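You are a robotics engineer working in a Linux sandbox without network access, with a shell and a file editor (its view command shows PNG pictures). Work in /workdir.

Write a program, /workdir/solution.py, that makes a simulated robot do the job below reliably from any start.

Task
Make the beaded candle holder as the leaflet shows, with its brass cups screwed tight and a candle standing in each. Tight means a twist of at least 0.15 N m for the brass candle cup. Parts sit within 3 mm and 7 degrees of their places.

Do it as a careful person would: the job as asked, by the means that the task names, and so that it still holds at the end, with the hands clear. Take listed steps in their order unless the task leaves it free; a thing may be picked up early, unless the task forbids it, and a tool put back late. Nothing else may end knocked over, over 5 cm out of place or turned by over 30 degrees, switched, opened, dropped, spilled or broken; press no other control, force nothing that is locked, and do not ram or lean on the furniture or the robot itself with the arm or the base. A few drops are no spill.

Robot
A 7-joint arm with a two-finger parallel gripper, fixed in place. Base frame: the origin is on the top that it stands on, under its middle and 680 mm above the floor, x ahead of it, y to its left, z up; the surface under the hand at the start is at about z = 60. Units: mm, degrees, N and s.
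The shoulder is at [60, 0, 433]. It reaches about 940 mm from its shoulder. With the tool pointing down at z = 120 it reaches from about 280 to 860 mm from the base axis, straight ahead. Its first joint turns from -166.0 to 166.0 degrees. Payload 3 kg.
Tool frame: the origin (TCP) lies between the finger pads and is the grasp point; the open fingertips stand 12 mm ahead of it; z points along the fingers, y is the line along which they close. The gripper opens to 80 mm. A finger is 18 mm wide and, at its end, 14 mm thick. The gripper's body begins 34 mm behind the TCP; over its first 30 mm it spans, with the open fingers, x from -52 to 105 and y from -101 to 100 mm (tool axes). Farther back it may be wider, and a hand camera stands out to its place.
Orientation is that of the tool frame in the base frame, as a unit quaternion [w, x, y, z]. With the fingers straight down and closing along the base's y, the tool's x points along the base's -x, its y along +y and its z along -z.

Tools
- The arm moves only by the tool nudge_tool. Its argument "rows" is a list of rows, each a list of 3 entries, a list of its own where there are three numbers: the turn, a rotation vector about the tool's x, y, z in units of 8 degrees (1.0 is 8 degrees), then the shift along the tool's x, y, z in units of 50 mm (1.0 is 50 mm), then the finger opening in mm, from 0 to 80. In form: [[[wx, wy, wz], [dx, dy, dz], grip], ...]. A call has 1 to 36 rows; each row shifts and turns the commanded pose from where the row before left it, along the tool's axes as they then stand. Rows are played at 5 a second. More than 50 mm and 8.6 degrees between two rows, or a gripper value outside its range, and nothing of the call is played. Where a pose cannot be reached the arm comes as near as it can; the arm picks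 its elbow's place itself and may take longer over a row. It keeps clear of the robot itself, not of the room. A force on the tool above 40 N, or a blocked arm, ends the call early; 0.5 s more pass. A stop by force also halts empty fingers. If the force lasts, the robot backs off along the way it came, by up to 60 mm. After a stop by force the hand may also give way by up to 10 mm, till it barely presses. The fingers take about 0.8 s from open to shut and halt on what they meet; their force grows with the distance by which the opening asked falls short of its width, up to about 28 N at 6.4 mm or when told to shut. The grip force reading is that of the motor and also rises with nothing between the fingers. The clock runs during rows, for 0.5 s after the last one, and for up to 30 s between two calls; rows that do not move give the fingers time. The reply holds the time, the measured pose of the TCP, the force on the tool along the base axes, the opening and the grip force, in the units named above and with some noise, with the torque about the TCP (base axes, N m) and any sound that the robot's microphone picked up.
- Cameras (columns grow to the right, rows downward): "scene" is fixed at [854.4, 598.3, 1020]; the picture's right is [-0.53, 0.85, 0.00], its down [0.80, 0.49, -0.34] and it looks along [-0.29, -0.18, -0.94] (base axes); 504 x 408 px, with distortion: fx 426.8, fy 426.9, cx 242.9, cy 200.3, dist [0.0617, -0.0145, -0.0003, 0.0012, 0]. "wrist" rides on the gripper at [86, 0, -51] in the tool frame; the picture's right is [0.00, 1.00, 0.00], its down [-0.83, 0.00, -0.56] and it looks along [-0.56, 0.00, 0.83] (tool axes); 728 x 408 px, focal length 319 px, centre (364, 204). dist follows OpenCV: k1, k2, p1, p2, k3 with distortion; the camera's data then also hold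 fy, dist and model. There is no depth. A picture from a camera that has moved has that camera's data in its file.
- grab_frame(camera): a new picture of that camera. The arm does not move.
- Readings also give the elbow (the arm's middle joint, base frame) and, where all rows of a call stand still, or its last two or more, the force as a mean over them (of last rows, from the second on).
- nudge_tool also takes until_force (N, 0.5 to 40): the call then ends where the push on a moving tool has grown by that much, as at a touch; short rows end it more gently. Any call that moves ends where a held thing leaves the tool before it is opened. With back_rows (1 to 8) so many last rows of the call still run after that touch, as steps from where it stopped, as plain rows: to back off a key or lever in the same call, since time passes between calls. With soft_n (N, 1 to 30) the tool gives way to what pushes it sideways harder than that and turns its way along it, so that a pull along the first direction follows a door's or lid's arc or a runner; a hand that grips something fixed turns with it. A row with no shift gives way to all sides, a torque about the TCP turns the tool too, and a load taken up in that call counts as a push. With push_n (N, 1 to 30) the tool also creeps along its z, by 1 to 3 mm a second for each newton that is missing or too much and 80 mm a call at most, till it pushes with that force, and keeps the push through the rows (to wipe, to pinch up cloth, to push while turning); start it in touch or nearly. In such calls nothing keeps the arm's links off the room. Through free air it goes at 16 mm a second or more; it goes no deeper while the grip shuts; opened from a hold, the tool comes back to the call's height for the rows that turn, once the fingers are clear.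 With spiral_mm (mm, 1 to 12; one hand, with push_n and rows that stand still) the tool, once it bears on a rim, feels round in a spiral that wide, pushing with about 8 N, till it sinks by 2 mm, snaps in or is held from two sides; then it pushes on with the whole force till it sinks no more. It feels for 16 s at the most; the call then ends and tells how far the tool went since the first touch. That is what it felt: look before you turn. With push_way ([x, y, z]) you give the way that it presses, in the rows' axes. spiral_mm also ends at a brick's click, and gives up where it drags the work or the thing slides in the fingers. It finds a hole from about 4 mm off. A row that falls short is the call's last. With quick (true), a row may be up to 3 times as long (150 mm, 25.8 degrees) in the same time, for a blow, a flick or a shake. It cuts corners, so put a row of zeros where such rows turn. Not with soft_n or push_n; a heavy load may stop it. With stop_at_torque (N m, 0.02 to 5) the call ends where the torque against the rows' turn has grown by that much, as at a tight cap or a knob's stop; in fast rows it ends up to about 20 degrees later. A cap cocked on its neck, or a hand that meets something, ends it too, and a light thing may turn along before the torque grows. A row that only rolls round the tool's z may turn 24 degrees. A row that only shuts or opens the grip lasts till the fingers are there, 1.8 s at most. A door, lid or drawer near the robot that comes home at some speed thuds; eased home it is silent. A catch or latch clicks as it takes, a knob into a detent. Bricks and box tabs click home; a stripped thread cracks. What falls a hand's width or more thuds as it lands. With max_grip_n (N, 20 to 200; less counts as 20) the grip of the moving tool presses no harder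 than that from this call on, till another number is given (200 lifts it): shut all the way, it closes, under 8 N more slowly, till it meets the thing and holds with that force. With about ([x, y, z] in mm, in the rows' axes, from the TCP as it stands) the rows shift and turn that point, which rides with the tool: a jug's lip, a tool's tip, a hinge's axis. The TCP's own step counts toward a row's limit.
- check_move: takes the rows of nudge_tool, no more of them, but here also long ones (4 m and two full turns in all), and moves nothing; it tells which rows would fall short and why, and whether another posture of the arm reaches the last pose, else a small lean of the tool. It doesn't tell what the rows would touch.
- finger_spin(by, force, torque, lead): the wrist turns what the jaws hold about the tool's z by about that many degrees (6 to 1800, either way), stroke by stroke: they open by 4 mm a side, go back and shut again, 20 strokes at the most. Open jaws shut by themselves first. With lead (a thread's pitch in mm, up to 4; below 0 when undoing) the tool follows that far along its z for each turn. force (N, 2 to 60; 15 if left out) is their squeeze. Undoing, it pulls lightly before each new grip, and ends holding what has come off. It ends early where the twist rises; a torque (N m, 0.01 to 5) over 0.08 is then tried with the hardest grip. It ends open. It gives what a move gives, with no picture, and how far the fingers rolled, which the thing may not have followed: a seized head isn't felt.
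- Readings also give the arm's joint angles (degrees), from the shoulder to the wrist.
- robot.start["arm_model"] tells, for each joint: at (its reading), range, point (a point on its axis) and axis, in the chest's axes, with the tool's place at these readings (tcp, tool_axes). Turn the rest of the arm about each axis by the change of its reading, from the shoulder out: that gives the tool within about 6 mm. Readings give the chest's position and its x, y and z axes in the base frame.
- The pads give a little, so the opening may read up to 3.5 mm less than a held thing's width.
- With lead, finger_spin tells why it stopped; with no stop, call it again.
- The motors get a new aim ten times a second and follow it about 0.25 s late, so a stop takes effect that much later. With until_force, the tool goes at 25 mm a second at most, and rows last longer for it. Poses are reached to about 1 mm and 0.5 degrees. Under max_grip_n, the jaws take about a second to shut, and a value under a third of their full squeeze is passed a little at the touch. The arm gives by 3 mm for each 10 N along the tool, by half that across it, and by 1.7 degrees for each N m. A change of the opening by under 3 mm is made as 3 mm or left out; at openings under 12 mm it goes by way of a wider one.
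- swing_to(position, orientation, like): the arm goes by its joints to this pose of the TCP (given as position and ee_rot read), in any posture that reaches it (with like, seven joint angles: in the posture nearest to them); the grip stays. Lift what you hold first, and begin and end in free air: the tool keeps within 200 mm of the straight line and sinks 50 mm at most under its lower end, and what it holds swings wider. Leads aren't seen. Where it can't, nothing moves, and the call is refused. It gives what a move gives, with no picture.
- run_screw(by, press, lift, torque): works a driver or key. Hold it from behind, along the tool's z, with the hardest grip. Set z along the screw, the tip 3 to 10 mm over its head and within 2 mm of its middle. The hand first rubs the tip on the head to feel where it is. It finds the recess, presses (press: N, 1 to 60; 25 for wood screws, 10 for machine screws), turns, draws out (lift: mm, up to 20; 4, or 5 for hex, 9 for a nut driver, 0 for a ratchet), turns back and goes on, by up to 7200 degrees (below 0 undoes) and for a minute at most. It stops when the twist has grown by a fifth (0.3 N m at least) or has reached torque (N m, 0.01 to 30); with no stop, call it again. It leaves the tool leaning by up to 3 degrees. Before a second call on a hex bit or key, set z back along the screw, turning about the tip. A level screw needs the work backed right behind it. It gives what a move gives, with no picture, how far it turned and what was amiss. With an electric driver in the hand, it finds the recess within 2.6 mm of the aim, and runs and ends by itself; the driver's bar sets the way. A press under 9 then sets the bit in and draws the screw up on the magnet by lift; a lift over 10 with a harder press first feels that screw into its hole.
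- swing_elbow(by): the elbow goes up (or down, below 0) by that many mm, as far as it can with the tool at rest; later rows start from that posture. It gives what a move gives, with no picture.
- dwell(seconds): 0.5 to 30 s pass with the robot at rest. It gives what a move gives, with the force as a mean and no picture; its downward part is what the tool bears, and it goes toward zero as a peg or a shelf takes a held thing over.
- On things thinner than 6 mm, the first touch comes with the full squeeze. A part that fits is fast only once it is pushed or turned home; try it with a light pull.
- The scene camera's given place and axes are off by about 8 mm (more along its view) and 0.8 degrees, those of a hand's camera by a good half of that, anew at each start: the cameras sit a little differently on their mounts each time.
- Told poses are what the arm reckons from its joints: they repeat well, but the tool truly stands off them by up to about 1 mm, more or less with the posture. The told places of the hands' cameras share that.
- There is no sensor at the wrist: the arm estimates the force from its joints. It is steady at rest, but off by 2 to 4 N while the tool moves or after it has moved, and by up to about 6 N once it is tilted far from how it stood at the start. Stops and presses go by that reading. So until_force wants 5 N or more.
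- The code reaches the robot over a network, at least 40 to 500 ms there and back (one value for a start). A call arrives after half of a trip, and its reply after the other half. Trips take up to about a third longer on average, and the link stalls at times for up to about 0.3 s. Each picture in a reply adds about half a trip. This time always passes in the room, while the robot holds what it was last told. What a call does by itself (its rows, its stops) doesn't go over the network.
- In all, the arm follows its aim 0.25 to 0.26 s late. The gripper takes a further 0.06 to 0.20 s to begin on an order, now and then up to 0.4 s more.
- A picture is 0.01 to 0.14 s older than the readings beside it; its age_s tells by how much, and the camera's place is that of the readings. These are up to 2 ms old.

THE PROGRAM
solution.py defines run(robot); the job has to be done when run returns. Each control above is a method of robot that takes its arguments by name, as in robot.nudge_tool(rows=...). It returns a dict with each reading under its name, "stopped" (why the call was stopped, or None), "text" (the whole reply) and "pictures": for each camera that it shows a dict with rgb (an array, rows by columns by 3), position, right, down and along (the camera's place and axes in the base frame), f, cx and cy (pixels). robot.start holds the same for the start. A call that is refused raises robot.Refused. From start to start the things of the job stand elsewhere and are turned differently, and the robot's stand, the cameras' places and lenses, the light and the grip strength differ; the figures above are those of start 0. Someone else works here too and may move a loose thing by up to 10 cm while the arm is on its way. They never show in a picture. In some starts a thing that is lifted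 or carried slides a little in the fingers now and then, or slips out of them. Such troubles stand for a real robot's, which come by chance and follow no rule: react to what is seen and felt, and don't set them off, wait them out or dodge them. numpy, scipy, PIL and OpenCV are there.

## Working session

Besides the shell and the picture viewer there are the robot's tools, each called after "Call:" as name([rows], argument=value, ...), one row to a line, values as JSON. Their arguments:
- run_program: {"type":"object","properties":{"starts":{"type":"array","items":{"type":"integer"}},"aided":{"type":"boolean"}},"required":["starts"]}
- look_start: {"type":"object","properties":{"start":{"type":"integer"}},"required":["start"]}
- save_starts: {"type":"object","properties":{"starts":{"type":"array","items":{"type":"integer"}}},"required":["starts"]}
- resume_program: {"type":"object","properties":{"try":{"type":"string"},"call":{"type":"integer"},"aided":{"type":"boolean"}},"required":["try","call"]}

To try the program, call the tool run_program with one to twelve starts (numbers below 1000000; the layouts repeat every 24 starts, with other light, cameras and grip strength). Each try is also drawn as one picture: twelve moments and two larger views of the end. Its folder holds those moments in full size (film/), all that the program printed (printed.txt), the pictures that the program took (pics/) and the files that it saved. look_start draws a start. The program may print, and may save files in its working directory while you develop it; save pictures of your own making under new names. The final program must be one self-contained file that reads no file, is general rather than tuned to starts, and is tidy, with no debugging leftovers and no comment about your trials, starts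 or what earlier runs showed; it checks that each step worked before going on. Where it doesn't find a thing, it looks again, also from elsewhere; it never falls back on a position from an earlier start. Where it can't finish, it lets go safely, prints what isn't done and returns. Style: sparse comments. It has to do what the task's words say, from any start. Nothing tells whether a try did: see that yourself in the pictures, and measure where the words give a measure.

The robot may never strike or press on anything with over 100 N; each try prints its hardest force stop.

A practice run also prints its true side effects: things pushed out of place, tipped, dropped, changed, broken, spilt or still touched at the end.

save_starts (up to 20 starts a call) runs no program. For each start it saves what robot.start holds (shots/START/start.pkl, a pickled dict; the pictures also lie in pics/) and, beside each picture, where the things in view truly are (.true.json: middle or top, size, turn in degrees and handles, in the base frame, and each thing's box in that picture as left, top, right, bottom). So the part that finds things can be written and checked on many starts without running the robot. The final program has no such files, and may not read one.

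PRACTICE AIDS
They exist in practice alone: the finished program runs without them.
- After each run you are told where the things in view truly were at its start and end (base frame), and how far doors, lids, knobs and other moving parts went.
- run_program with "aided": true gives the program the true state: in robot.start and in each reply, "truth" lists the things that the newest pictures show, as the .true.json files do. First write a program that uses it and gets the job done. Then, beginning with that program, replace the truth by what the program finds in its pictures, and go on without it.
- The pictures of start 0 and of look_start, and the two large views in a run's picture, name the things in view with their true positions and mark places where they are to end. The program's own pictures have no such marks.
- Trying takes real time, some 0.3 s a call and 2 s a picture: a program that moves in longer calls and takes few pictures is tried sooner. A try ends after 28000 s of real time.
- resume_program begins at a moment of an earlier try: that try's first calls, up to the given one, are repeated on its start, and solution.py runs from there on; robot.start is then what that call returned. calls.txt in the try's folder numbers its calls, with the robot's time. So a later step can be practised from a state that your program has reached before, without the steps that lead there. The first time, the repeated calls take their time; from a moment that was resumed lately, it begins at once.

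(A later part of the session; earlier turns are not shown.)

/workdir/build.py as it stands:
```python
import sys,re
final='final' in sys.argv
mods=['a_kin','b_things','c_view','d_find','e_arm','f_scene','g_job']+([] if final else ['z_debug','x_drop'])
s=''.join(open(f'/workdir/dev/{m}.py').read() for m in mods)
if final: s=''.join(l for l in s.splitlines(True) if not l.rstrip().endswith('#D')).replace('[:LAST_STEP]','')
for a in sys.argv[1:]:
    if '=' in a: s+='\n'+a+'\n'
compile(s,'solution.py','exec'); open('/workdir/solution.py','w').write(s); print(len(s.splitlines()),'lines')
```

```bash
cd /workdir && cat dev/a_kin.py dev/b_things.py dev/c_view.py
```

```text
"""Builds the beaded candle holder: beads onto the rods, brass cups screwed tight, a candle into each cup.

Things are found with the hand's camera, by fitting the outlines of their shapes to the edges in its pictures.
"""
from collections import namedtuple
from contextlib import suppress
from itertools import product
from operator import itemgetter

import cv2
import numpy as np
from scipy.spatial.transform import Rotation

UP = np.array([0.0, 0.0, 1.0])
first = itemgetter(0)


def unit(v):
    return v / np.linalg.norm(v, axis=-1, keepdims=True)


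def wrap(angle, period=360.0):
    return (angle + period / 2) % period - period / 2


def heading(v):
    return float(np.degrees(np.arctan2(v[1], v[0])))


def turn(axis, angle):
    c, s = np.cos(np.radians(angle)), np.sin(np.radians(angle))
    i, j = (axis + 1) % 3, (axis + 2) % 3
    m = np.eye(3)
    m[i, i], m[i, j], m[j, i], m[j, j] = c, -s, s, c
    return m


def from_rotvec(v):
    return Rotation.from_rotvec(v, degrees=True).as_matrix()


def to_rotvec(m):
    return Rotation.from_matrix(m).as_rotvec(degrees=True)


def facing(yaw, tilt=0.0):
    """Tool axes with the camera looking towards yaw and the fingers leaning that way by tilt."""
    return turn(2, yaw) @ turn(1, -tilt) @ np.diag([-1.0, 1.0, -1.0])


def yaw_tilt(rot):
    yaw = heading(rot[:, 1]) - 90
    ahead = turn(2, yaw)[:, 0]
    return yaw, float(np.degrees(np.arctan2(rot[:, 2] @ ahead, -rot[2, 2])))


def upending(axis):
    """The least turn that brings an axis upright."""
    pivot = np.cross(axis, UP) + (1e-9, 0, 0)
    return from_rotvec(unit(pivot) * np.degrees(np.arccos(np.clip(axis[2], -1, 1))))


def level_distance(a, b):
    return np.linalg.norm(np.subtract(a, b)[..., :2], axis=-1)


# ---------------------------------------------------------------- the arm and its room

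SHOULDER = np.array([60.0, 0.0, 433.0])
LINKS = [(0, 0, 0), (0, 0, -90), (0, 316, 90), (82.5, 0, 90), (-82.5, 384, -90), (0, 0, 90), (88, 0, 90)]
LIMITS = np.array([[-164, 164], [-99, 99], [-164, 164], [6, 174], [-164, 164], [-33, 179], [-209, 119]])
UPPER, FORE = np.hypot(316, 82.5), np.hypot(384, 82.5)
UPPER_BEND, FORE_BEND = np.arctan2(82.5, 316), np.arctan2(82.5, 384)
# link, two ends in its frame, radius
CAPSULES = [(2, (0, 0, -316), (0, 0, -70), 57), (2, (0, 0, -70), (82, 50, 0), 56),
            (3, (0, 0, -57), (0, 0, 57), 56), (3, (0, 0, 50), (-82, 100, 0), 56),
            (4, (0, 0, -260), (0, 0, -200), 56), (4, (0, 0, -200), (0, 80, -60), 42),
            (4, (0, 80, -60), (0, 80, 0), 50), (5, (0, 0, 0), (88, 10, 0), 52),
            (6, (0, 0, -30), (0, 0, 62), 46)]
# low and high corners in the tool frame
HAND = np.array([[(-21, -101, -60), (21, 101, -34)], [(-30, -103, -145), (30, 103, -60)],
                 [(-52, -18, -77), (-21, 18, -36)], [(78, -14, -80), (114, 14, -43)],
                 [(21, -6, -98), (86, 6, -62)]], float)


def link_frames(joints):
    q = joints
    place, rot, frames = SHOULDER, np.eye(3), []
    for (a, d, twist), angle in zip(LINKS, (q[0], q[1], q[2], -q[3], q[4], 180 - q[5], q[6] + 45)):
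        place = place + rot[:, 0] * a
        rot = rot @ turn(0, twist)
        place = place + rot[:, 2] * d
        rot = rot @ turn(2, angle)
        frames.append((place, rot))
    return frames


def solve_joints(place, rot):
    """The posture for a tool pose with the elbow upright and the joints well inside their ranges, or None."""
    def dot(a, b):
        return (a * b).sum(-1, keepdims=True)

    def angle_about(axis, a, b):
        return np.degrees(np.arctan2(dot(np.cross(a, b), axis), dot(a, b)))

    q7 = np.tile(np.arange(LIMITS[6, 0] + 4, LIMITS[6, 1] - 3, 1.0), 2)[:, None]
    side = np.repeat([1.0, -1.0], len(q7) // 2)[:, None]
    z7 = rot[:, 2]
    x6 = -np.cos(np.radians(q7)) * rot[:, 0] + np.sin(np.radians(q7)) * rot[:, 1]
    z6 = np.cross(z7, x6)
    line = place - 207 * z7 - 88 * x6 - SHOULDER
    span = np.linalg.norm(line, axis=1, keepdims=True)
    line = line / span
    with np.errstate(invalid="ignore", divide="ignore"):
        at_shoulder = np.arccos((UPPER ** 2 + span ** 2 - FORE ** 2) / (2 * UPPER * span)) + UPPER_BEND
        at_wrist = np.arccos((FORE ** 2 + span ** 2 - UPPER ** 2) / (2 * FORE * span)) + FORE_BEND
        along = dot(line, z6)
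        across = unit(z6 - along * line)
        share = along / np.tan(at_wrist) / np.sqrt(1 - along ** 2)
        out = share * across + side * np.sqrt(1 - share ** 2) * np.cross(line, across)
        z3 = np.cos(at_shoulder) * line + np.sin(at_shoulder) * out
        z5 = np.cos(at_wrist) * line - np.sin(at_wrist) * out
        z4 = np.cross(line, out)
        flip = np.sign(dot(z3[:, :2], line[:, :2]))
        q1 = np.arctan2(flip * z3[:, 1:2], flip * z3[:, :1])
        z2 = np.hstack([-np.sin(q1), np.cos(q1), 0 * q1])
        q = np.hstack([np.degrees(q1), flip * np.degrees(np.arccos(z3[:, 2:])), angle_about(z3, -z2, z4),
                       np.degrees(at_shoulder + at_wrist), angle_about(z5, z4, z6),
                       wrap(angle_about(z6, z7, z5) - 70) + 70, q7])
        swivel = np.degrees(np.arccos(np.clip(dot(out, unit(UP - line[:, 2:] * line)), -1, 1)))[:, 0]
        ok = (leeway(q) > 4) & (swivel < 50)
    if not ok.any():
        return None
    return q[ok][np.argmin(swivel[ok] + 0.1 * abs(q[ok, 4]) + 2 * np.maximum(0, 12 - leeway(q[ok])))]


def leeway(joints):
    return np.minimum(joints - LIMITS[:, 0], LIMITS[:, 1] - joints).min(-1)


def trace(joints, shift):
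    """The postures on a straight move, made with the least motion of the joints; None if it can't be made."""
    (start, rot), way = tool_pose(joints), [joints]
    for share in np.r_[np.linspace(0, 1, int(np.linalg.norm(shift) / 15) + 2)[1:], 1]:
        place, axes = tool_pose(way[-1])
        origins, pivots = zip(*((origin, frame[:, 2]) for origin, frame in link_frames(way[-1])))
        pivots = np.array(pivots) * np.c_[[1, 1, 1, -1, 1, -1, 1]]
        rates = np.hstack([np.cross(pivots, place - origins) / 1000, pivots]).T
        miss = np.r_[np.degrees(start + share * shift - place) / 1000, to_rotvec(rot @ axes.T)]
        way.append(way[-1] + rates.T @ np.linalg.solve(rates @ rates.T, miss))
    return np.array(way) if leeway(np.array(way[2:])).min() > 3 and abs(np.diff(way, axis=0)).max() < 15 else None


def swept(start, end):
    """The postures on a move by the joints; None if the tool would sag or stray too far."""
    way = np.linspace(start, end, int((abs(end - start) / (1, 1, 1, 1, 3, 3, 5)).max()) + 2)
    places = np.array([tool_pose(joints)[0] for joints in np.linspace(start, end, 13)])
    line = unit(places[-1] - places[0] + 1e-6)
    stray = np.linalg.norm(np.cross(places - places[0], line), axis=1).max()
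    return way if stray < 170 and places[:, 2].min() > places[[0, -1], 2].min() - 40 else None


def finger_boxes(opening):
    half = opening / 2
    boxes = np.array([[(-9, half, -6), (9, half + 14.5, 12)], [(-10, half + 6, -14), (10, half + 20, -6)],
                      [(-11, half + 9, -34), (11, half + 27, -14)]], float)
    return np.concatenate([boxes, np.sort(boxes * [1, -1, 1], axis=1)])


def tool_pose(joints):
    place, rot = link_frames(joints)[6]
    return place + 207 * rot[:, 2], rot @ turn(2, 135)


def hand_boxes(opening, load=None):
    boxes = [HAND + [[-3], [3]], finger_boxes(opening)]
    return np.concatenate(boxes if load is None else boxes + [[(load.min(0), load.max(0))]])


def hand_gap(place, rot, boxes, points, floor=-np.inf):
    middle, half = boxes.mean(1), (boxes[:, 1] - boxes[:, 0]) / 2
    gap = min(25, (place[2] + middle @ rot[2] - half @ abs(rot[2])).min() - floor)
    local = (points - place) @ rot
    local = local[((local > boxes[:, 0].min(0) - gap) & (local < boxes[:, 1].max(0) + gap)).all(1)]
    if len(local):
        d = abs(local[:, None] - middle) - half
        gap = min(gap, (np.linalg.norm(np.maximum(d, 0), axis=2) + np.minimum(d.max(2), 0)).min())
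    return gap


def arm_gap(joints, points, floor=-np.inf):
    frames, gap = link_frames(joints), np.inf
    for link, a, b, radius in CAPSULES:
        origin, rot = frames[link]
        a, ab = origin + rot @ a, rot @ np.subtract(b, a)
        d = points - a
        d -= np.clip(d @ ab / (ab @ ab), 0, 1)[:, None] * ab
        gap = min(gap, np.sqrt((d * d).sum(1).min()) - radius, min(a[2], a[2] + ab[2]) - radius - floor)
    return gap


# ---------------------------------------------------------------- the things

def tint(a, b, along, across, dark=-2.4, bright=0.1, slope=None):
    """Likeness to a range of colours, given by log(R/G) and log(G/B), their spread and the log brightness."""
    axes = turn(2, slope or heading((a, b)))[:2, :2] / (along, across)

    def likeness(rgb):
        level = np.log(rgb)
        mean = level.mean(-1)
        off = (((level[..., :2] - level[..., 1:] - (a, b)) @ axes) ** 2).sum(-1)
        return 1 / (1 + (off + ((mean - np.clip(mean, dark, bright)) / 0.15) ** 2) ** 2)
    return likeness


def lathe(profile, sides, step=None):
    radii, levels = np.array(profile, float).T
    if step:
        fine = np.linspace(levels[0], levels[-1], int(np.ptp(levels) / step) + 2)
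        radii, levels = np.interp(fine, levels, radii), fine
    angles = np.linspace(0, 2 * np.pi, sides, endpoint=False)
    return np.array([(r * np.cos(a), r * np.sin(a), z) for r, z in zip(radii, levels) for a in angles])


def plate(length, width, levels, radii=(2, 2)):
    points = []
    for k, (sx, sy) in enumerate([(1, 1), (-1, 1), (-1, -1), (1, -1)]):
        r = radii[sx > 0]
        for a in np.radians(np.linspace(0, 90, 12) + 90 * k):
            x, y = sx * (length / 2 - r) + r * np.cos(a), sy * (width / 2 - r) + r * np.sin(a)
            points += [(x, y, z) for z in levels]
    return np.array(points)


def lattice(xs, ys, z, step):
    return np.array(list(product(*(np.linspace(a, b, int((b - a) / step) + 2) for a, b in (xs, ys)), [z])), float)


class Kind:
    """Convex pieces for seeing, and a skin of points for keeping clear."""

    def __init__(self, name, likeness, pieces, skin, height, flat=False):
        self.name, self.likeness, self.pieces, self.skin = name, likeness, pieces, skin
        self.height, self.flat, self.round = height, flat, False


class Turned(Kind):
    """A thing with an axis, made of (radius, height) profiles. It is gripped `grip` mm above its foot."""

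    def __init__(self, name, likeness, profiles, height, grip=0, width=0, sides=40):
        super().__init__(name, likeness, [lathe(p, sides) for p in profiles],
                         np.concatenate([lathe(p, 16, 6) for p in profiles]), height)
        self.round, self.grip, self.width = sides > 8, grip, width
        self.radius = max(r for p in profiles for r, _ in p)


def bead(name, likeness, half, height, sides=40):
    profile = half + [(r, height - z) for r, z in reversed(half)]
    return Turned(name, likeness, [profile], height, max(14, height / 2 + 3), 2 * half[-1][0], sides)


PEGS = [(x, y) for y in (108, 36, -36, -108) for x in (-36, 36)]
DRUM = [(12.95, 0.38), (14.19, 1.2), (14.72, 3.1)]
SAUCER = [(12, 0.1), (16.46, 1.2), (18.57, 2.6), (19.88, 4.2), (20.16, 6), (20.36, 8)]
FACETED = [(9.49, 0.27), (15.97, 6.44)]
TEAL = bead("teal bead", tint(-0.56, 0.01, 0.35, 0.14), DRUM, 24)
PURPLE = bead("purple bead", tint(0.28, -0.5, 0.25, 0.14), DRUM, 24)
PINK = bead("pink bead", tint(0.39, -0.12, 0.2, 0.11), SAUCER, 16)
GREEN = bead("green bead", tint(-0.35, 0.43, 0.22, 0.13), SAUCER, 16)
YELLOW = bead("yellow bead", tint(0.18, 0.87, 0.35, 0.09, -1.9), FACETED, 22, 8)
ORANGE = bead("orange bead", tint(0.51, 0.67, 0.28, 0.1, -1.9), FACETED, 22, 8)
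BALL = bead("wooden bead", tint(0.19, 0.28, 0.16, 0.06, -1.7),
            [(7.63, 0), (11.28, 2.5), (13.64, 5), (15.43, 8), (16.55, 11.5), (16.87, 15)], 30)
CUP = Turned("brass cup", tint(0.36, 1.05, 0.7, 0.17, -2.8),
             [[(8.86, 0), (8.86, 11.5)], [(17.5, 11.2), (18.93, 13.05)], [(13.25, 12), (13.25, 33)]], 33, 35, 26)
CANDLE = Turned("candle", tint(0.17, 0.41, 0.2, 0.055, -1.8, slope=54),
                [[(9.5, 0), (11.02, 3), (11.02, 74.2), (8.77, 80), (3.2, 85.7)]], 86, 68, 22)
CANDLE.skin = np.vstack([CANDLE.skin, (0, 0, 95)])
ROD = Turned("rod", lambda rgb: np.zeros(rgb.shape[:-1]), [[(2.74, -104), (2.74, -1.8), (1.7, 0)]], -10, sides=16)
BASE = Kind("base", tint(0, 0, 0.06, 0.06, -0.45, 0.25), [plate(229.46, 65.59, [22.3], (16.35, 28.42))],
            lattice((-115, 115), (-33, 33), 24, 9), 24, True)
BOARD = Kind("board", tint(0.23, 0.19, 0.16, 0.05, -1.5, -0.6), [plate(131.9, 271.9, [0, 7.75])],
             np.vstack([lattice((-66, 66), (-136, 136), 7, 14), np.c_[PEGS, np.full(8, 15)]]), 8, True)
SHEET = lattice((-211, 211), (0, 263), 0, 17) @ [[1, 0, 0], [0, 0.534, 1], [0, 0, 0]]
PROP = lattice((-211, 211), (0, 263), 0, 25) @ [[1, 0, 0], [0, -0.2, 1], [0, 0, 0]] + (0, 193, 0)
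LEAFLET = Kind("leaflet", tint(0.02, 0.02, 0.09, 0.07, -0.55, 0.25), [SHEET], np.vstack([SHEET, PROP]), 265)
TABLE = tint(0.16, 0.24, 0.16, 0.05, -0.8)

KITS = [[YELLOW, PURPLE, BALL, TEAL, TEAL, BALL, PINK, PINK], [GREEN, ORANGE, CUP, CANDLE, CUP, CANDLE, CUP, CANDLE]]
RACK = lattice((14, 58), (-134, 62), 24, 9)
ROD_TOPS = [(-78, 0, 70), (0, 0, 128), (78, 0, 70)]
STEPS = [(TEAL, 0), (TEAL, 2), (BALL, 1), (PINK, 0), (PINK, 2), (YELLOW, 1), (GREEN, 1), (BALL, 1),
         (CUP, 0), (CUP, 2), (CUP, 1), (CANDLE, 0), (CANDLE, 2), (CANDLE, 1)]
THREAD = 4.5  # turns from first touch to tight, 1 mm each
TWIST = 0.22  # N m
STAND = lattice((-150, 168), (-140, 225), 105, 20)


# ---------------------------------------------------------------- seeing

CLIPPED = 256


class Body:
    """A thing of a known kind; place is the middle of its foot, and its lowest `sunk` mm are out of sight."""

    def __init__(self, kind, place, rot=np.eye(3), sunk=0):
        self.kind, self.place, self.rot, self.sunk = kind, np.array(place, float), rot, sunk
        self.strayed = False

    def at(self, local):
        return self.place + np.asarray(local, float) @ self.rot.T

    def pieces(self):
        return [self.at(piece) for piece in self.kind.pieces]

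    def skin(self):
        return self.at(self.kind.skin)

    def flipped(self):
        return Body(self.kind, self.at((0, 0, self.kind.height)), self.rot @ turn(0, 180))

    def copy(self):
        return Body(self.kind, self.place, self.rot, self.sunk)

    @property
    def middle(self):
        return self.at((0, 0, self.kind.height / 2))

    @property
    def upright(self):
        return self.rot[2, 2] > 0.99


class Lens:
    """The hand's camera: its told place in the tool's frame, the error of that, and the colour of white."""

    def __init__(self, picture, place, rot):
        self.eye = (picture["position"] - place) @ rot
        self.axes = rot.T @ np.column_stack([picture["right"], picture["down"], picture["along"]])
        self.mount, self.white = np.zeros(6), None

    def find_white(self, views):
        """Its level comes from the palest pixels, its hue from the palest that are not overexposed."""
        pixels = np.concatenate([view.rgb[view.blind == 0] for view in views])
        pale, clean = (np.median(some[some[:, 2] >= np.percentile(some[:, 2], share)], axis=0)
                       for some, share in ((pixels, 93), (pixels[pixels.max(1) < CLIPPED], 97)))
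        self.white = pale if pale.max() < CLIPPED else clean * (pale / clean).max()

    def balance(self, rgb):
        share = rgb / self.white
        return np.where(rgb < CLIPPED, share, share.max(-1, keepdims=True))


class View:
    def __init__(self, picture, lens, place, rot, opening, load=None):
        self.rgb = cv2.GaussianBlur(np.asarray(picture["rgb"], np.float32), (0, 0), 0.6) + 6
        self.told_eye, self.told_axes = place + rot @ lens.eye, rot @ lens.axes
        self.focal, self.centre = picture["f"], np.array([picture["cx"], picture["cy"]])
        self.lens, self.slack = lens, np.zeros(3)
        carried = [np.array(list(product(*box.T))) for box in finger_boxes(opening)] + (load.pieces() if load else [])
        self.carried = [place + points @ rot.T for points in carried]
        self.refresh()

    def refresh(self):
        self.eye = self.told_eye + self.told_axes @ self.lens.mount[:3] + self.slack
        self.axes = self.told_axes @ from_rotvec(self.lens.mount[3:])
        self.blind = np.ones(self.rgb.shape[:2], np.uint8)
        self.blind[3:-3, 3:-3] = 0
        for points in self.carried:
            self.paint(self.blind, points, 5)

    def project(self, points):
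        local = (points - self.eye) @ self.axes
        return local[..., :2] / np.maximum(local[..., 2:], 1) * self.focal + self.centre

    def hull(self, points):
        points = points[(points - self.eye) @ self.axes[:, 2] > 15]
        if len(points) < 3:
            return points[:0]
        return points[cv2.convexHull(self.project(points).astype(np.float32), returnPoints=False)[:, 0]]

    def paint(self, mask, points, rim=0):
        corners = np.round(self.project(self.hull(points))).astype(np.int32)
        if len(corners):
            cv2.fillConvexPoly(mask, corners, 1)
            if rim:
                cv2.polylines(mask, [corners], True, 1, rim)

    def colours(self, pixels):
        return sample(self.rgb, pixels)

    def mask_of(self, bodies, rim):
        mask = np.zeros_like(self.blind)
        for body in bodies:
            for piece in body.pieces():
                self.paint(mask, piece, rim)
        return mask

    def cover(self, body, others):
        """Mask of what the fingers and nearer things hide of the body."""
        mask = self.blind.copy()
        distance = np.linalg.norm(body.middle - self.eye)
        for other in others:
            nearer = other.middle[2] > body.middle[2] if body.kind.flat else (
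                not other.kind.flat and np.linalg.norm(other.middle - self.eye) < distance)
            if other is not body and nearer:
                for piece in other.pieces():
                    self.paint(mask, piece, 5)
        return mask

    def outline(self, body, mask=None, spacing=3.0):
        """Points of the body's contour and its outward normals in the picture."""
        pieces, points, normals = body.pieces(), [np.zeros((0, 3))], [np.zeros((0, 2))]
        for piece in pieces:
            ends = self.hull(piece)
            if len(ends) < 3:
                continue
            ends = np.vstack([ends, ends[:1]])
            sides = np.diff(self.project(ends), axis=0)
            lengths = np.linalg.norm(sides, axis=1)
            marks = np.r_[0, np.cumsum(lengths)]
            way = np.arange(0, marks[-1] - 0.01, max(spacing, marks[-1] / 3000))
            k = np.searchsorted(marks, way, "right") - 1
            found = ends[k] + ((way - marks[k]) / lengths[k])[:, None] * (ends[k + 1] - ends[k])
            keep = (found - body.place) @ body.rot[:, 2] > (body.sunk or -np.inf)
            if mask is not None:
                hidden = mask.copy()
                for other in pieces:
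                    if other is not piece:
                        self.paint(hidden, other)
                keep &= ~masked(hidden, self.project(found))
            points.append(found[keep])
            normals.append((sides[k] / lengths[k, None] @ [[0, -1], [1, 0]])[keep])
        return np.concatenate(points), np.concatenate(normals)

    def edges(self, kind, pixels, normals, reach):
        """How far along each normal the picture's edge lies; nan where there is none."""
        steps = np.arange(-reach - 3, reach + 3.01, 0.5)
        line = pixels[:, None] + steps[:, None] * normals[:, None]
        side = normals[:, None, ::-1] * (1, -1)
        strip = (self.colours(line - side) + self.colours(line) + self.colours(line + side)) / 3
        strength = contrast((strip[:, 2:] - strip[:, :-2]) / strip.mean(1, keepdims=True))[:, 3:-3]
        like = kind.likeness(self.lens.balance(strip))
        steps = steps[4:-4]
        weight = (0.25 + like[:, :-8] * (1 - 0.6 * like[:, 8:])) * np.exp(-0.5 * (steps / reach) ** 2)
        peak = (strength[:, 1:-1] >= strength[:, :-2]) & (strength[:, 1:-1] >= strength[:, 2:])
        k = np.argmax(peak * (np.minimum(strength, 0.25 + 0.2 * strength) * weight)[:, 1:-1], axis=1) + 1
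        a, b, c = (strength[np.arange(len(k)), k + j] for j in (-1, 0, 1))
        offsets = steps[k] + 0.25 * (a - c) / np.minimum(a - 2 * b + c, -1e-9)
        return np.where((b >= np.maximum(a, c)) & (b > 0.03), offsets, np.nan)

    def measure(self, body, others, reach):
        """Contour points, their misses in pixels and the pixels gained per mm of shift."""
        points, normals = self.outline(body, self.cover(body, others))
        if len(points) < 8:
            return np.zeros((0, 3)), np.zeros(0), np.zeros((0, 3))
        pixels = self.project(points)
        depth = (points - self.eye) @ self.axes[:, 2]
        gain = np.column_stack([normals * self.focal, -((pixels - self.centre) * normals).sum(1)]) / depth[:, None]
        return points, self.edges(body.kind, pixels, normals, reach), gain @ self.axes.T


def sample(image, pixels):
    return cv2.remap(image, pixels.astype(np.float32), None, cv2.INTER_LINEAR, borderMode=cv2.BORDER_REPLICATE)


def masked(mask, pixels):
    column = np.clip(np.round(pixels[..., 0]), 0, mask.shape[1] - 1).astype(int)
    row = np.clip(np.round(pixels[..., 1]), 0, mask.shape[0] - 1).astype(int)
    return mask[row, column] > 0


def contrast(change):
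    """Size of a relative change of colour, with shading counting less than hue."""
    shade = change.mean(-1)
    return np.sqrt(5 * ((change - shade[..., None]) ** 2).sum(-1) + 0.3 * shade ** 2)


class Loose:
    """Bodies that move as one, with the shifts and turns (one sigma each) that they are free to make."""

    def __init__(self, bodies, shifts, turns=(), pivot=None):
        self.bodies, self.pivot = bodies, bodies[0].middle if pivot is None else np.array(pivot)
        self.ways = np.array([np.r_[s, 0, 0, 0] for s in shifts] + [np.r_[0, 0, 0, t] for t in turns])

    def columns(self, points, gain):
        return np.hstack([gain, np.radians(np.cross(points - self.pivot, gain))]) @ self.ways.T

    def move(self, amounts, lift):
        step = amounts @ self.ways
        shift, rot = step[:3] + lift * UP, from_rotvec(step[3:])
        for body in self.bodies:
            body.place, body.rot = self.pivot + shift + rot @ (body.place - self.pivot), rot @ body.rot
        self.pivot = self.pivot + shift


def resting(bodies, give=20.0):
    turns = [] if bodies[0].kind.round and bodies[0].upright else [give * UP]
    return Loose(bodies, [(give, 0, 0), (0, give, 0)], turns)


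def fit(views, groups, others, reaches=(8, 4, 2, 2), calibrate=False):
    """Moves the groups till their contours lie on the edges. When calibrating, the camera's mount
    and the height of everything are free too; the change of height is returned."""
    starts = np.cumsum([0] + [len(group.ways) for group in groups])
    extra = np.r_[30, 5, 5, 5, 1, 1, 1, np.full(3 * len(views), 0.3)] if calibrate else np.zeros(0)
    n = starts[-1]
    total, raised = np.zeros(n + len(extra)), 0.0
    for reach in reaches:
        rows, misses = [], []
        for (v, view), (g, group) in product(enumerate(views), enumerate(groups)):
            for body in group.bodies:
                points, miss, gain = view.measure(body, others, reach)
                seen = ~np.isnan(miss)
                points, gain = points[seen], gain[seen]
                block = np.zeros((len(points), len(total)))
                block[:, starts[g]:starts[g + 1]] = group.columns(points, gain)
                if calibrate:
                    spin = np.radians(np.cross(points - view.eye, gain))
                    block[:, n:n + 7] = np.hstack([gain[:, 2:], -gain @ view.axes, -spin @ view.axes])
                    block[:, n + 7 + 3 * v:n + 10 + 3 * v] = -gain
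                    block[:, n:] *= extra
                rows.append(block)
                misses.append(miss[seen])
        rows, misses, step = np.concatenate(rows), np.concatenate(misses), np.zeros(len(total))
        for scale in (reach, reach / 2, reach / 3, reach / 4):
            weight = 0.16 / (1 + ((misses - rows @ step) / scale) ** 2)
            step = np.linalg.solve(rows.T * weight @ rows + np.eye(len(total)), rows.T @ (weight * misses) - total)
        total += step
        change = step[n:] * extra
        for g, group in enumerate(groups):
            group.move(step[starts[g]:starts[g + 1]], change[0] if calibrate else 0)
        if calibrate:
            raised += change[0]
            views[0].lens.mount += change[1:7]
            for view, slack in zip(views, change[7:].reshape(-1, 3)):
                view.slack += slack
                view.refresh()
    return raised


def agreement(views, body, others):
    """The share of the body's visible contour that lies on an edge, and the length of that contour."""
    misses = np.concatenate([view.measure(body, others, 3)[1] for view in views])
    return (float((abs(np.nan_to_num(misses, nan=9)) < 1.0).mean()) if len(misses) else 0.0), len(misses)


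def fill(views, body, others):
    """How much of what should show of the body has its colour."""
    found = [np.zeros(0)]
    for view in views:
        mask = np.zeros_like(view.blind)
        for piece in body.kind.pieces:
            view.paint(mask, body.at(np.maximum(piece, (-np.inf, -np.inf, body.sunk))))
        found.append(body.kind.likeness(view.lens.balance(view.rgb[mask > view.cover(body, others)])))
    found = np.concatenate(found)
    return float(found.mean()) if len(found) else 0.0


def shows(views, body, others):
    """From 0 to 1, how surely the body is where it is thought to be."""
    return agreement(views, body, others)[0] * min(1.0, fill(views, body, others) / 0.6)


def all_show(views, bodies, others):
    """The same for a group; None if too little of it is in sight."""
    bodies = [body for body in bodies if body.kind is not ROD]
    lengths = np.array([agreement(views, body, others)[1] for body in bodies])
    if lengths.sum() < 30:
        return None
    return np.average([shows(views, body, others) for body in bodies], weights=lengths)
```

```bash
cd /workdir && cat dev/d_find.py dev/e_arm.py dev/z_debug.py dev/x_drop.py; cat rep.sh; cat dev/t15.py; python3 build.py LAST_STEP=2
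```

```text
class Chart:
    """The pictures laid over one another on level planes round a spot."""
    STEP = 5

    def __init__(self, views, spot, span):
        self.views, self.images, self.layers = views, {}, {}
        way = np.arange(-span, span + 1, self.STEP)
        self.grid = np.stack(np.meshgrid(spot[0] + way, spot[1] + way, [0.0], indexing="ij"), -1)[:, :, 0]

    def blend(self, images, z):
        total, count = np.zeros((2, *self.grid.shape[:2]))
        for view, image in zip(self.views, images):
            pixels = view.project(self.grid + z * UP)
            seen = ~masked(view.blind, pixels)
            total += seen * sample(image, pixels)
            count += seen
        return cv2.GaussianBlur(total / np.maximum(count, 1), (0, 0), 1)

    def layer(self, likeness, z):
        if likeness not in self.images:
            self.images[likeness] = [2 * likeness(view.lens.balance(view.rgb)) - 1 for view in self.views]
        if (likeness, z) not in self.layers:
            self.layers[likeness, z] = self.blend(self.images[likeness], z)
        return self.layers[likeness, z]

    def match(self, probes, table):
        """Score, place and axes of the best pose for a list of (likeness, point, weight)."""
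        best = -np.inf, None, None
        for yaw in range(0, 360, 4):
            rot, score = turn(2, yaw), 0
            for likeness, point, weight in probes:
                shift = np.round(rot[:2] @ point / self.STEP).astype(int)
                score = score + weight * np.roll(self.layer(likeness, table + point[2]), -shift, (0, 1))
            k = np.unravel_index(np.argmax(score), score.shape)
            if score[k] > best[0]:
                best = score[k], self.grid[k] + table * UP, rot
        return best[0] / sum(abs(weight) for _, _, weight in probes), best[1], best[2]


def board_probes(parts):
    """Probes for a board with parts on it, given as (kind, (x, y))."""
    return ([(kind.likeness, (x, y, 50 if kind is CANDLE else 22), 1) for kind, (x, y) in parts] +
            [(BOARD.likeness, (x, y, 8), 0.4) for x, y in product((-58, 0, 58), (-72, 0, 72))] +
            [(BOARD.likeness, (0, y, 8), 0.4) for y in (-126, 126)] +
            [(BOARD.likeness, (x, y, 8), -0.3) for x, y in [*product((-78, 78), (-72, 72)), (0, -148), (0, 148)]])


BASE_PROBES = ([(BASE.likeness, (x, y, 22), 1) for x, y in product((-95, -40, 40, 95), (-20, 20))] +
               [(BASE.likeness, (x, y, 22), -1) for x, y in product((-80, 0, 80), (-48, 48))] +
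               [(BASE.likeness, (x, 0, 22), -2) for x in (-128, 128)])
LEAFLET_PROBES = ([(LEAFLET.likeness, (x, 0.534 * z, z), 1) for x, z in product((-200, -70, 70, 200), (12, 70))] +
                  [(TABLE, (x, -10, 0), 1) for x in (-200, -70, 70, 200)] +
                  [(TABLE, (x, 5, 0), 2) for x in (-224, 224)])


def likely_spots(views, kind, known, spot, z):
    """Places where the pictures show something of the kind's colour that no known thing explains."""
    images = []
    for view in views:
        edges = np.hypot(*(contrast(change) for change in np.gradient(np.log(view.rgb), axis=(0, 1))))
        unknown = view.mask_of([body for body in known if not body.kind.flat], 5) == 0
        rims = cv2.morphologyEx(view.mask_of([body for body in known if body.kind.flat], 0), cv2.MORPH_GRADIENT,
                                np.ones((5, 5)))
        busy = cv2.GaussianBlur(np.clip(edges / 0.04 - 0.5, 0, 1) * (unknown > (rims | view.blind)), (0, 0), 6)
        images.append(cv2.GaussianBlur(kind.likeness(view.lens.balance(view.rgb)) * unknown, (0, 0), 4) * busy)
    chart = Chart(views, spot, 450)
    score = cv2.GaussianBlur(chart.blend(images, z), (0, 0), 1.2)
    peaks = (score >= cv2.dilate(score, np.ones((5, 5)))) & (score > 0.15 * score.max())
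    return chart.grid[peaks][np.argsort(-score[peaks])[:10]]


def guesses(kind):
    """The ways that a loose part may stand or lie, each with an offset from the spot where it seems to be."""
    if kind is BALL:
        return [(np.eye(3), offset) for offset in lattice((-14, 14), (-14, 14), 0, 8)]
    leans = {CUP: (50, 106), CANDLE: (90,), YELLOW: (45, 90)}.get(kind, (35, 90))
    standing = [turn(2, roll) for roll in ([0] if kind.round else [0, 11, 22, 34])] + [turn(0, 180)] * (kind is CUP)
    lying = [turn(2, yaw) @ turn(1, lean) @ turn(2, 22.5) for lean in leans for yaw in range(0, 360, 30)]
    return [(rot, 0) for rot in standing + lying]


def bore_darkness(views, part, axes):
    """For each of the axes, how much darker than its rim the pictures show a bead's hole there."""
    across, half = unit(np.cross(axes, (1, 0.01, 0))), part.kind.height / 2
    angles = np.linspace(0, 2 * np.pi, 10, endpoint=False)[:, None]
    ring = np.cos(angles) * across[:, None] + np.sin(angles) * np.cross(axes, across)[:, None]
    total, weight = 0, 0.3
    for view, end in product(views, (axes, -axes)):
        spots = [view.project(part.middle + (half - depth) * end[:, None] + r * ring)
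                 for depth, r in ((1.5, 2.4), (0.7, 8.5))]
        bore, rim = (np.log(view.colours(pixels).mean(-1)) for pixels in spots)
        clear = np.clip(2 * end @ unit(view.eye - part.middle) - 0.8, 0, 1) * ~masked(view.blind, spots[0]).any(1)
        total, weight = total + clear * (np.percentile(rim, 25, axis=1) - bore.mean(1)), weight + clear
    return total / weight


def turned_to_hole(views, ball):
    lean, yaw = np.arccos(np.linspace(1, 0, 4000)), 2.39996 * np.arange(4000)
    axes = np.column_stack([np.sin(lean) * np.cos(yaw), np.sin(lean) * np.sin(yaw), np.cos(lean)])
    axis = axes[np.argmax(bore_darkness(views, ball, axes))]
    return Body(BALL, ball.middle - axis * BALL.height / 2, upending(axis).T)


# ---------------------------------------------------------------- moving

class Trouble(Exception):
    pass


class Arm:
    def __init__(self, robot):
        self.robot, self.opening = robot, 80.0
        self.read(robot.start)
        self.aim = self.place, self.rot
        self.lens = Lens(robot.start["pictures"]["wrist"], self.place, self.rot)

    def read(self, reply):
        self.place = np.array(reply["position"], float)
        self.rot = Rotation.from_quat(np.roll(reply["ee_rot"], -1)).as_matrix()
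        self.joints, self.width, self.stopped = np.array(reply["joint angles"]), reply["width"], reply["stopped"]
        note_reply(self, reply)  #D
        return reply

    def moved(self, reply, place, rot):
        self.read(reply)
        arrived = not self.stopped and np.linalg.norm(self.place - place) < 8
        log("   SHORT", self.place - place, self.joints, reply["text"][:200].replace("\n", " | ")) if not arrived and not self.stopped else 0  #D
        self.aim = (place, rot) if arrived else (self.place, self.rot)
        return arrived

    def slide(self, place, rot=None, step=40, **guard):
        """A straight move; tells whether it got there."""
        start, before = self.aim
        spin = np.zeros(3) if rot is None else to_rotvec(before.T @ rot)
        n = int(np.ceil(max(np.linalg.norm(place - start) / step, np.linalg.norm(spin) / 7.5, 1)))
        shift, rots = (place - start) / n, [before @ from_rotvec(spin * k / n) for k in range(n + 1)]
        rows = [[(spin / n / 8).tolist(), (shift @ rots[k] / 50).tolist(), self.opening] for k in range(n)]
        for k in range(0, n, 36):
            end = min(k + 36, n)
            if not self.moved(self.robot.nudge_tool(rows=rows[k:end], **guard), start + end * shift, rots[end]):
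                return False
        return True

    def rise(self, by, step=40):
        return self.slide(self.aim[0] + by * UP, step=step)

    def settle(self, place, rot=None):
        for _ in range(3):
            if not self.slide(self.aim[0] + place - self.place, rot) or level_distance(place, self.place) < 0.35:
                break

    def swing(self, goal):
        """A move by the joints, in short legs so that it keeps to the way planned; None if it is refused."""
        legs = int((abs(goal - self.joints) / (30, 30, 60, 30, 40, 40, 55)).max()) + 1
        for joints in np.linspace(self.joints, goal, legs + 1)[1:]:
            place, rot = tool_pose(joints)
            quaternion = np.roll(Rotation.from_matrix(rot).as_quat(), 1).tolist()
            try:
                reply = self.robot.swing_to(position=place.tolist(), orientation=quaternion, like=joints.tolist())
            except self.robot.Refused as e:  #D
                log("   REFUSED", self.joints, joints, str(e)[:150])  #D
                return None  #D
            except self.robot.Refused:
                return None
            log("   POSTURE", reply["joint angles"], joints) if abs(reply["joint angles"] - joints)[1:].max() > 15 and abs(joints[1]) > 8 else 0  #D
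            if not self.moved(reply, place, rot):
                return False
        return True

    def grip(self, opening):
        self.opening = float(min(opening, 80))
        self.moved(self.robot.nudge_tool(rows=[[[0, 0, 0], [0, 0, 0], self.opening]]), *self.aim)

    def screw(self, by, torque):
        """Rolls what is between the fingers; gives the angle rolled and whether the twist was reached."""
        reply = self.read(self.robot.finger_spin(by=by, lead=1, torque=torque))
        self.aim, self.opening = (self.place, self.rot), self.width
        log("spin", by, reply.get("fingers rolled"), self.stopped, self.place, self.width)  #D
        return abs(reply["fingers rolled"]), "twist" in (self.stopped or "")

    def look(self, load=None):
        was = self.place  #D
        self.read(self.robot.dwell(seconds=0.5))
        LAST["drift"] = self.place - was  #D
        reply = self.robot.grab_frame(camera="wrist")
        note_picture(self, reply)  #D
        picture = reply["pictures"]["wrist"]
        return View(picture, self.lens, self.place, self.rot, self.width, load)


import pickle, time
np.set_printoptions(precision=1, suppress=True, linewidth=200)
LAST = {"n": 0, "truth": [], "t0": time.time()}
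LAST_STEP = 14


def log(*a):
    with open("log.txt", "a") as f:
        print("%4.0f p%-3d" % (LAST["reply"]["clock"], LAST["n"]), *a, file=f)


def note_reply(arm, reply):
    LAST["reply"] = reply
    if reply.get("stopped") and "as much as" not in reply["stopped"] and "twist" not in reply["stopped"]:
        log("   STOP", reply["stopped"], arm.place, arm.width)
    if reply.get("sound"):
        log("   SOUND", reply["sound"])


def note_picture(arm, reply):
    picture, LAST["truth"] = reply["pictures"]["wrist"], reply.get("truth") or []
    LAST["n"] += 1
    pic = {k: v for k, v in picture.items() if k != "rgb"}
    cv2.imwrite("v%03d.png" % LAST["n"], np.asarray(picture["rgb"])[..., ::-1])
    pickle.dump({"pic": pic, "p": arm.place, "R": arm.rot, "w": arm.width, "truth": LAST["truth"],
                 "mount": arm.lens.mount.copy(), "white": arm.lens.white}, open("v%03d.pkl" % LAST["n"], "wb"))


def true_offset(body):
    near = [t for t in LAST["truth"] if body.kind.name.split()[-1 if body.kind in (CUP,) else 0] in t["name"]]
    if not near:
        return ""
    t = min(near, key=lambda t: np.linalg.norm(body.middle - t["centre"]))
    return "true %s tilt %s" % (t["centre"] - body.middle, t["tilt"])


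def install_drops(chance, kinds=None, spin=False):
    take, rng, count = Job.take, np.random.default_rng(int(time.time() * 1000) % 100000), {}

    def dropping(self, kind, rod):
        take(self, kind, rod)
        key = kind, rod, len(self.scene.stacks[rod])
        if key in count or rng.random() > chance or (kinds and kind not in kinds):
            return
        count[key], arm = 1, self.arm
        goal = self.scene.mouth(kind, rod)
        place = arm.place + max(0, rng.uniform(-0.6, 0.5)) * (goal - arm.place) + rng.normal(0, 6, 3)
        rot = arm.rot @ turn(1, rng.uniform(-8, 8))
        for height in np.arange(rng.uniform(55, 110), 300, 15):
            place[2] = self.scene.table + height + kind.grip - 15
            q = solve_joints(place, rot)
            if q is not None and Room(self.scene).gap(q, self.boxes()) > 24 and self.travel(place, rot):
                break
        else:
            return
        way = rng.normal(0, 0.15, 3) * (1, 1, 0)
        arm.moved(arm.robot.nudge_tool(rows=[[[0, 0, 0], (way @ arm.rot).tolist(), g] for g in (kind.width + 14, kind.width + 14)]), arm.place, arm.rot)
        arm.aim = arm.place, arm.rot
        log("DROP", kind.name, arm.place)
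        arm.grip(0)
        self.check()
    Job.take = dropping
    if not spin:
        Job.secure = lambda self, rod: self.excess(rod) if self.scene.stacks[rod][-1].kind is not CUP else skip(self, rod)

    def skip(self, rod):
        if self.excess(rod):
            self.scene.stacks[rod][-1].place[2] += 4.5
#!/bin/bash
# rep.sh RUN : compact report
for d in runs/$1_start*; do echo "== $d $(cat $d/printed.txt | tail -1 | cut -c1-150)"; L=$d/log.txt
grep -E "SHORT|follow|LOST|STOP|SOUND|drawn|rematch|search|hole|REFUSED|VIA|POSTURE|caught|FAILED|Error" $L | cut -c1-150 | head -${2:-14}
echo -n " put: "; grep " put " $L | sed -E 's/.*put \(([^)]*)\) sunk ([-0-9.]+) of ([0-9]+).*/\2\/\3/' | tr '\n' ' '; echo
echo -n " seen: "; grep " seen " $L | sed -E 's/.*seen ([0-9.]+) \[ *[-0-9.]+ +[-0-9.]+ +([-0-9.]+) *\].*/\1:\2/; s/^0\././' | tr '\n' ' '; echo
echo -n " spin: "; grep " spin " $L | awk '{printf "%s%s ", $5, ($6=="None"?"":"T")}'; echo -n " yaw: "; grep " seen " $L | awk '{print $NF}' | sed -n '1p;8,$p' | tr '\n' ' '; echo
done
import sys
old='old' in sys.argv
src=open('/workdir/dev/off.py').read()
src=src.replace("exec(''.join(","exec(''.join(").replace("if not l.rstrip().endswith('#D')))","if not l.rstrip().endswith('#D')).replace('spot, 700','spot, 480').replace('range(-60, 141, 20)','LEVELS'))")
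exec(src.replace('/dev/{f}','/dev_bak_038/{f}') if old else src)
import re
np.set_printoptions(precision=1)
rng=np.random.default_rng(int(sys.argv[1])); runs=sorted(glob.glob('/workdir/runs/03[457]_*'))
for d in ['/workdir/runs/039_start122']+list(rng.choice(runs,int(sys.argv[2]),replace=False)):
    n=int(re.search(r'survey (\d+)',open(d+'/log.txt').read())[1]); ref=pickle.load(open(d+'/v%03d.pkl'%(n+1),'rb'))['mount']
    v0=load(d+'/v001.pkl'); lens=v0.lens; lens.mount=np.zeros(6)
    want=np.r_[rng.normal(0,2.5,2),rng.choice([-1,1])*rng.uniform(8,16),rng.normal(0,.5,3)]
    lens.eye=lens.eye+lens.axes@(ref-want)[:3]; lens.axes=lens.axes@from_rotvec((ref-want)[3:])
    b=next(t for k in range(1,5) for t in pickle.load(open(d+'/v%03d.pkl'%k,'rb'))['truth'] if 'terrazzo' in t['name']); z=0 if b['centre'][2]<100 else 60; LEVELS=(z-20,z,z+20)
    vs=[load(d+'/v%03d.pkl'%k,lens=lens) for k in range(1,5)]; lens.find_white(vs); sc=Scene(vs,np.array(b['centre'])+(40,10,0)); t0=time.time()
    if old: sc.refine(vs)
    vs+=[load(d+'/v%03d.pkl'%k,lens=lens) for k in range(5,n+1)]; sc.refine(vs)
    print(d[-3:],'z %5.1f'%want[2],'err',(lens.mount-want)[:3],'%.2f'%abs(lens.mount-want)[3:].max(),'table %.1f'%(sc.table-z),(np.array([agreement(vs,b,sc.bodies())[0] for b in [sc.base]+sc.boards]+[min(agreement(vs,b,sc.bodies())[0] for b in sc.parts)])*100).astype(int),'%.0fs'%(time.time()-t0),flush=True)
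1660 lines
```

Call:
run_program(starts=[122,25,30], aided=true)

```text
start 122: the program ran to its end; ended at 189 s after 115 calls; force stops 0; side effects: none; picture: runs/040_start122/film.png
truly, at the start (base frame, mm): teal drum bead middle [735.0, 217.0, 80.0], turned 129.0 degrees; pink saucer bead middle [892.0, 253.0, 76.0], turned 129.0 degrees; wooden ball bead middle [791.0, 263.0, 83.0], turned 129.0 degrees; yellow faceted bead middle [726.0, 116.0, 79.0], turned 129.0 degrees; green saucer bead middle [397.0, 456.0, 76.0], turned 143.0 degrees; wooden ball bead middle [781.0, 162.0, 83.0], turned 129.0 degrees; teal drum bead middle [837.0, 207.0, 80.0], turned 129.0 degrees; pink saucer bead middle [847.0, 309.0, 76.0], turned 129.0 degrees; beeswax candle middle [469.0, 672.0, 111.0], turned 143.0 degrees; beeswax candle middle [426.0, 615.0, 111.0], turned 143.0 degrees; beeswax candle middle [383.0, 557.0, 111.0], turned 143.0 degrees; brass candle cup middle [527.0, 629.0, 85.0], turned 53.0 degrees; brass candle cup middle [484.0, 571.0, 85.0], turned 53.0 degrees; brass candle cup middle [440.0, 514.0, 85.0], turned 53.0 degrees; candle holder leaflet middle [334.0, 241.0, 193.0], turned 135.0 degrees; terrazzo candle base middle [583.0, 364.0, 124.0], turned 135.0 degrees
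truly, at the end (base frame, mm): teal drum bead middle [529.0, 420.0, 96.0], turned 118.0 degrees; pink saucer bead middle [860.0, 255.0, 76.0], turned 128.0 degrees; wooden ball bead middle [759.0, 267.0, 83.0], turned 128.0 degrees; yellow faceted bead middle [691.0, 121.0, 79.0], turned 129.0 degrees; green saucer bead middle [397.0, 456.0, 76.0], turned 143.0 degrees; wooden ball bead middle [747.0, 166.0, 83.0], turned 129.0 degrees; teal drum bead middle [638.0, 309.0, 96.0], turned -60.0 degrees; pink saucer bead middle [816.0, 311.0, 76.0], turned 128.0 degrees; beeswax candle middle [469.0, 672.0, 111.0], turned 143.0 degrees; beeswax candle middle [426.0, 615.0, 111.0], turned 143.0 degrees; beeswax candle middle [383.0, 557.0, 111.0], turned 143.0 degrees; brass candle cup middle [527.0, 629.0, 85.0], turned 53.0 degrees; brass candle cup middle [484.0, 571.0, 85.0], turned 53.0 degrees; brass candle cup middle [440.0, 514.0, 85.0], turned 53.0 degrees; terrazzo candle base middle [583.0, 364.0, 124.0], turned 135.0 degrees; candle holder leaflet middle [334.0, 241.0, 193.0], turned 135.0 degrees
Done: all beads are on, the cups are tight and the candles stand in them.

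start 25: the program ran to its end; ended at 165 s after 110 calls; force stops 0; side effects: none; picture: runs/040_start25/film.png
truly, at the start (base frame, mm): teal drum bead middle [332.0, 198.0, 20.0], turned -7.0 degrees; pink saucer bead middle [243.0, 63.0, 16.0], turned -7.0 degrees; wooden ball bead middle [323.0, 126.0, 23.0], turned -7.0 degrees; yellow faceted bead middle [269.0, 278.0, 19.0], turned -7.0 degrees; green saucer bead middle [715.0, 326.0, 16.0], turned 19.0 degrees; wooden ball bead middle [260.0, 206.0, 23.0], turned -7.0 degrees; teal drum bead middle [252.0, 135.0, 20.0], turned -7.0 degrees; pink saucer bead middle [315.0, 55.0, 16.0], turned -7.0 degrees; beeswax candle middle [854.0, 145.0, 51.0], turned 19.0 degrees; beeswax candle middle [831.0, 213.0, 51.0], turned 19.0 degrees; beeswax candle middle [807.0, 281.0, 51.0], turned 19.0 degrees; brass candle cup middle [786.0, 122.0, 25.0], turned -71.0 degrees; brass candle cup middle [763.0, 190.0, 25.0], turned -71.0 degrees; brass candle cup middle [739.0, 258.0, 25.0], turned -71.0 degrees; purple drum bead middle [340.0, 269.0, 20.0], turned -7.0 degrees; candle holder leaflet middle [545.0, 505.0, 133.0], turned 0.0 degrees
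truly, at the end (base frame, mm): teal drum bead middle [467.0, 230.0, 36.0], turned -178.0 degrees; pink saucer bead middle [243.0, 63.0, 16.0], turned -7.0 degrees; wooden ball bead middle [323.0, 126.0, 23.0], turned -7.0 degrees; yellow faceted bead middle [269.0, 278.0, 19.0], turned -7.0 degrees; green saucer bead middle [715.0, 326.0, 16.0], turned 19.0 degrees; wooden ball bead middle [260.0, 206.0, 23.0], turned -7.0 degrees; teal drum bead middle [624.0, 230.0, 36.0], turned -31.0 degrees; pink saucer bead middle [315.0, 55.0, 16.0], turned -7.0 degrees; beeswax candle middle [854.0, 145.0, 51.0], turned 19.0 degrees; beeswax candle middle [831.0, 213.0, 51.0], turned 19.0 degrees; beeswax candle middle [807.0, 281.0, 51.0], turned 19.0 degrees; brass candle cup middle [786.0, 122.0, 25.0], turned -71.0 degrees; brass candle cup middle [763.0, 190.0, 25.0], turned -71.0 degrees; brass candle cup middle [739.0, 258.0, 25.0], turned -71.0 degrees; terrazzo candle base middle [545.0, 230.0, 64.0], turned 0.0 degrees; candle holder leaflet middle [545.0, 505.0, 133.0], turned 0.0 degrees
Done: all beads are on, the cups are tight and the candles stand in them.

start 30: the program ran to its end; ended at 174 s after 113 calls; force stops 0; side effects: none; picture: runs/040_start30/film.png
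truly, at the start (base frame, mm): teal drum bead middle [712.0, 169.0, 80.0], turned 134.0 degrees; pink saucer bead middle [866.0, 217.0, 76.0], turned 134.0 degrees; wooden ball bead middle [764.0, 219.0, 83.0], turned 134.0 degrees; yellow faceted bead middle [710.0, 67.0, 79.0], turned 134.0 degrees; green saucer bead middle [370.0, 471.0, 76.0], turned 129.0 degrees; wooden ball bead middle [762.0, 117.0, 83.0], turned 134.0 degrees; teal drum bead middle [814.0, 167.0, 80.0], turned 134.0 degrees; pink saucer bead middle [816.0, 269.0, 76.0], turned 134.0 degrees; beeswax candle middle [493.0, 663.0, 111.0], turned 129.0 degrees; beeswax candle middle [437.0, 617.0, 111.0], turned 129.0 degrees; beeswax candle middle [381.0, 572.0, 111.0], turned 129.0 degrees; brass candle cup middle [538.0, 607.0, 85.0], turned 39.0 degrees; brass candle cup middle [482.0, 561.0, 85.0], turned 39.0 degrees; brass candle cup middle [426.0, 516.0, 85.0], turned 39.0 degrees; candle holder leaflet middle [352.0, 242.0, 193.0], turned 134.0 degrees; terrazzo candle base middle [583.0, 364.0, 124.0], turned 135.0 degrees
truly, at the end (base frame, mm): teal drum bead middle [528.0, 419.0, 96.0], turned 79.0 degrees; pink saucer bead middle [866.0, 217.0, 76.0], turned 134.0 degrees; wooden ball bead middle [764.0, 219.0, 83.0], turned 134.0 degrees; yellow faceted bead middle [710.0, 67.0, 79.0], turned 134.0 degrees; green saucer bead middle [370.0, 471.0, 76.0], turned 129.0 degrees; wooden ball bead middle [762.0, 117.0, 83.0], turned 134.0 degrees; teal drum bead middle [639.0, 310.0, 96.0], turned -36.0 degrees; pink saucer bead middle [816.0, 269.0, 76.0], turned 134.0 degrees; beeswax candle middle [493.0, 663.0, 111.0], turned 129.0 degrees; beeswax candle middle [437.0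, 617.0, 111.0], turned 129.0 degrees; beeswax candle middle [381.0, 572.0, 111.0], turned 129.0 degrees; brass candle cup middle [538.0, 607.0, 85.0], turned 39.0 degrees; brass candle cup middle [482.0, 561.0, 85.0], turned 39.0 degrees; brass candle cup middle [426.0, 516.0, 85.0], turned 39.0 degrees; terrazzo candle base middle [583.0, 364.0, 124.0], turned 135.0 degrees; candle holder leaflet middle [352.0, 242.0, 193.0], turned 134.0 degrees
Done: all beads are on, the cups are tight and the candles stand in them.
```

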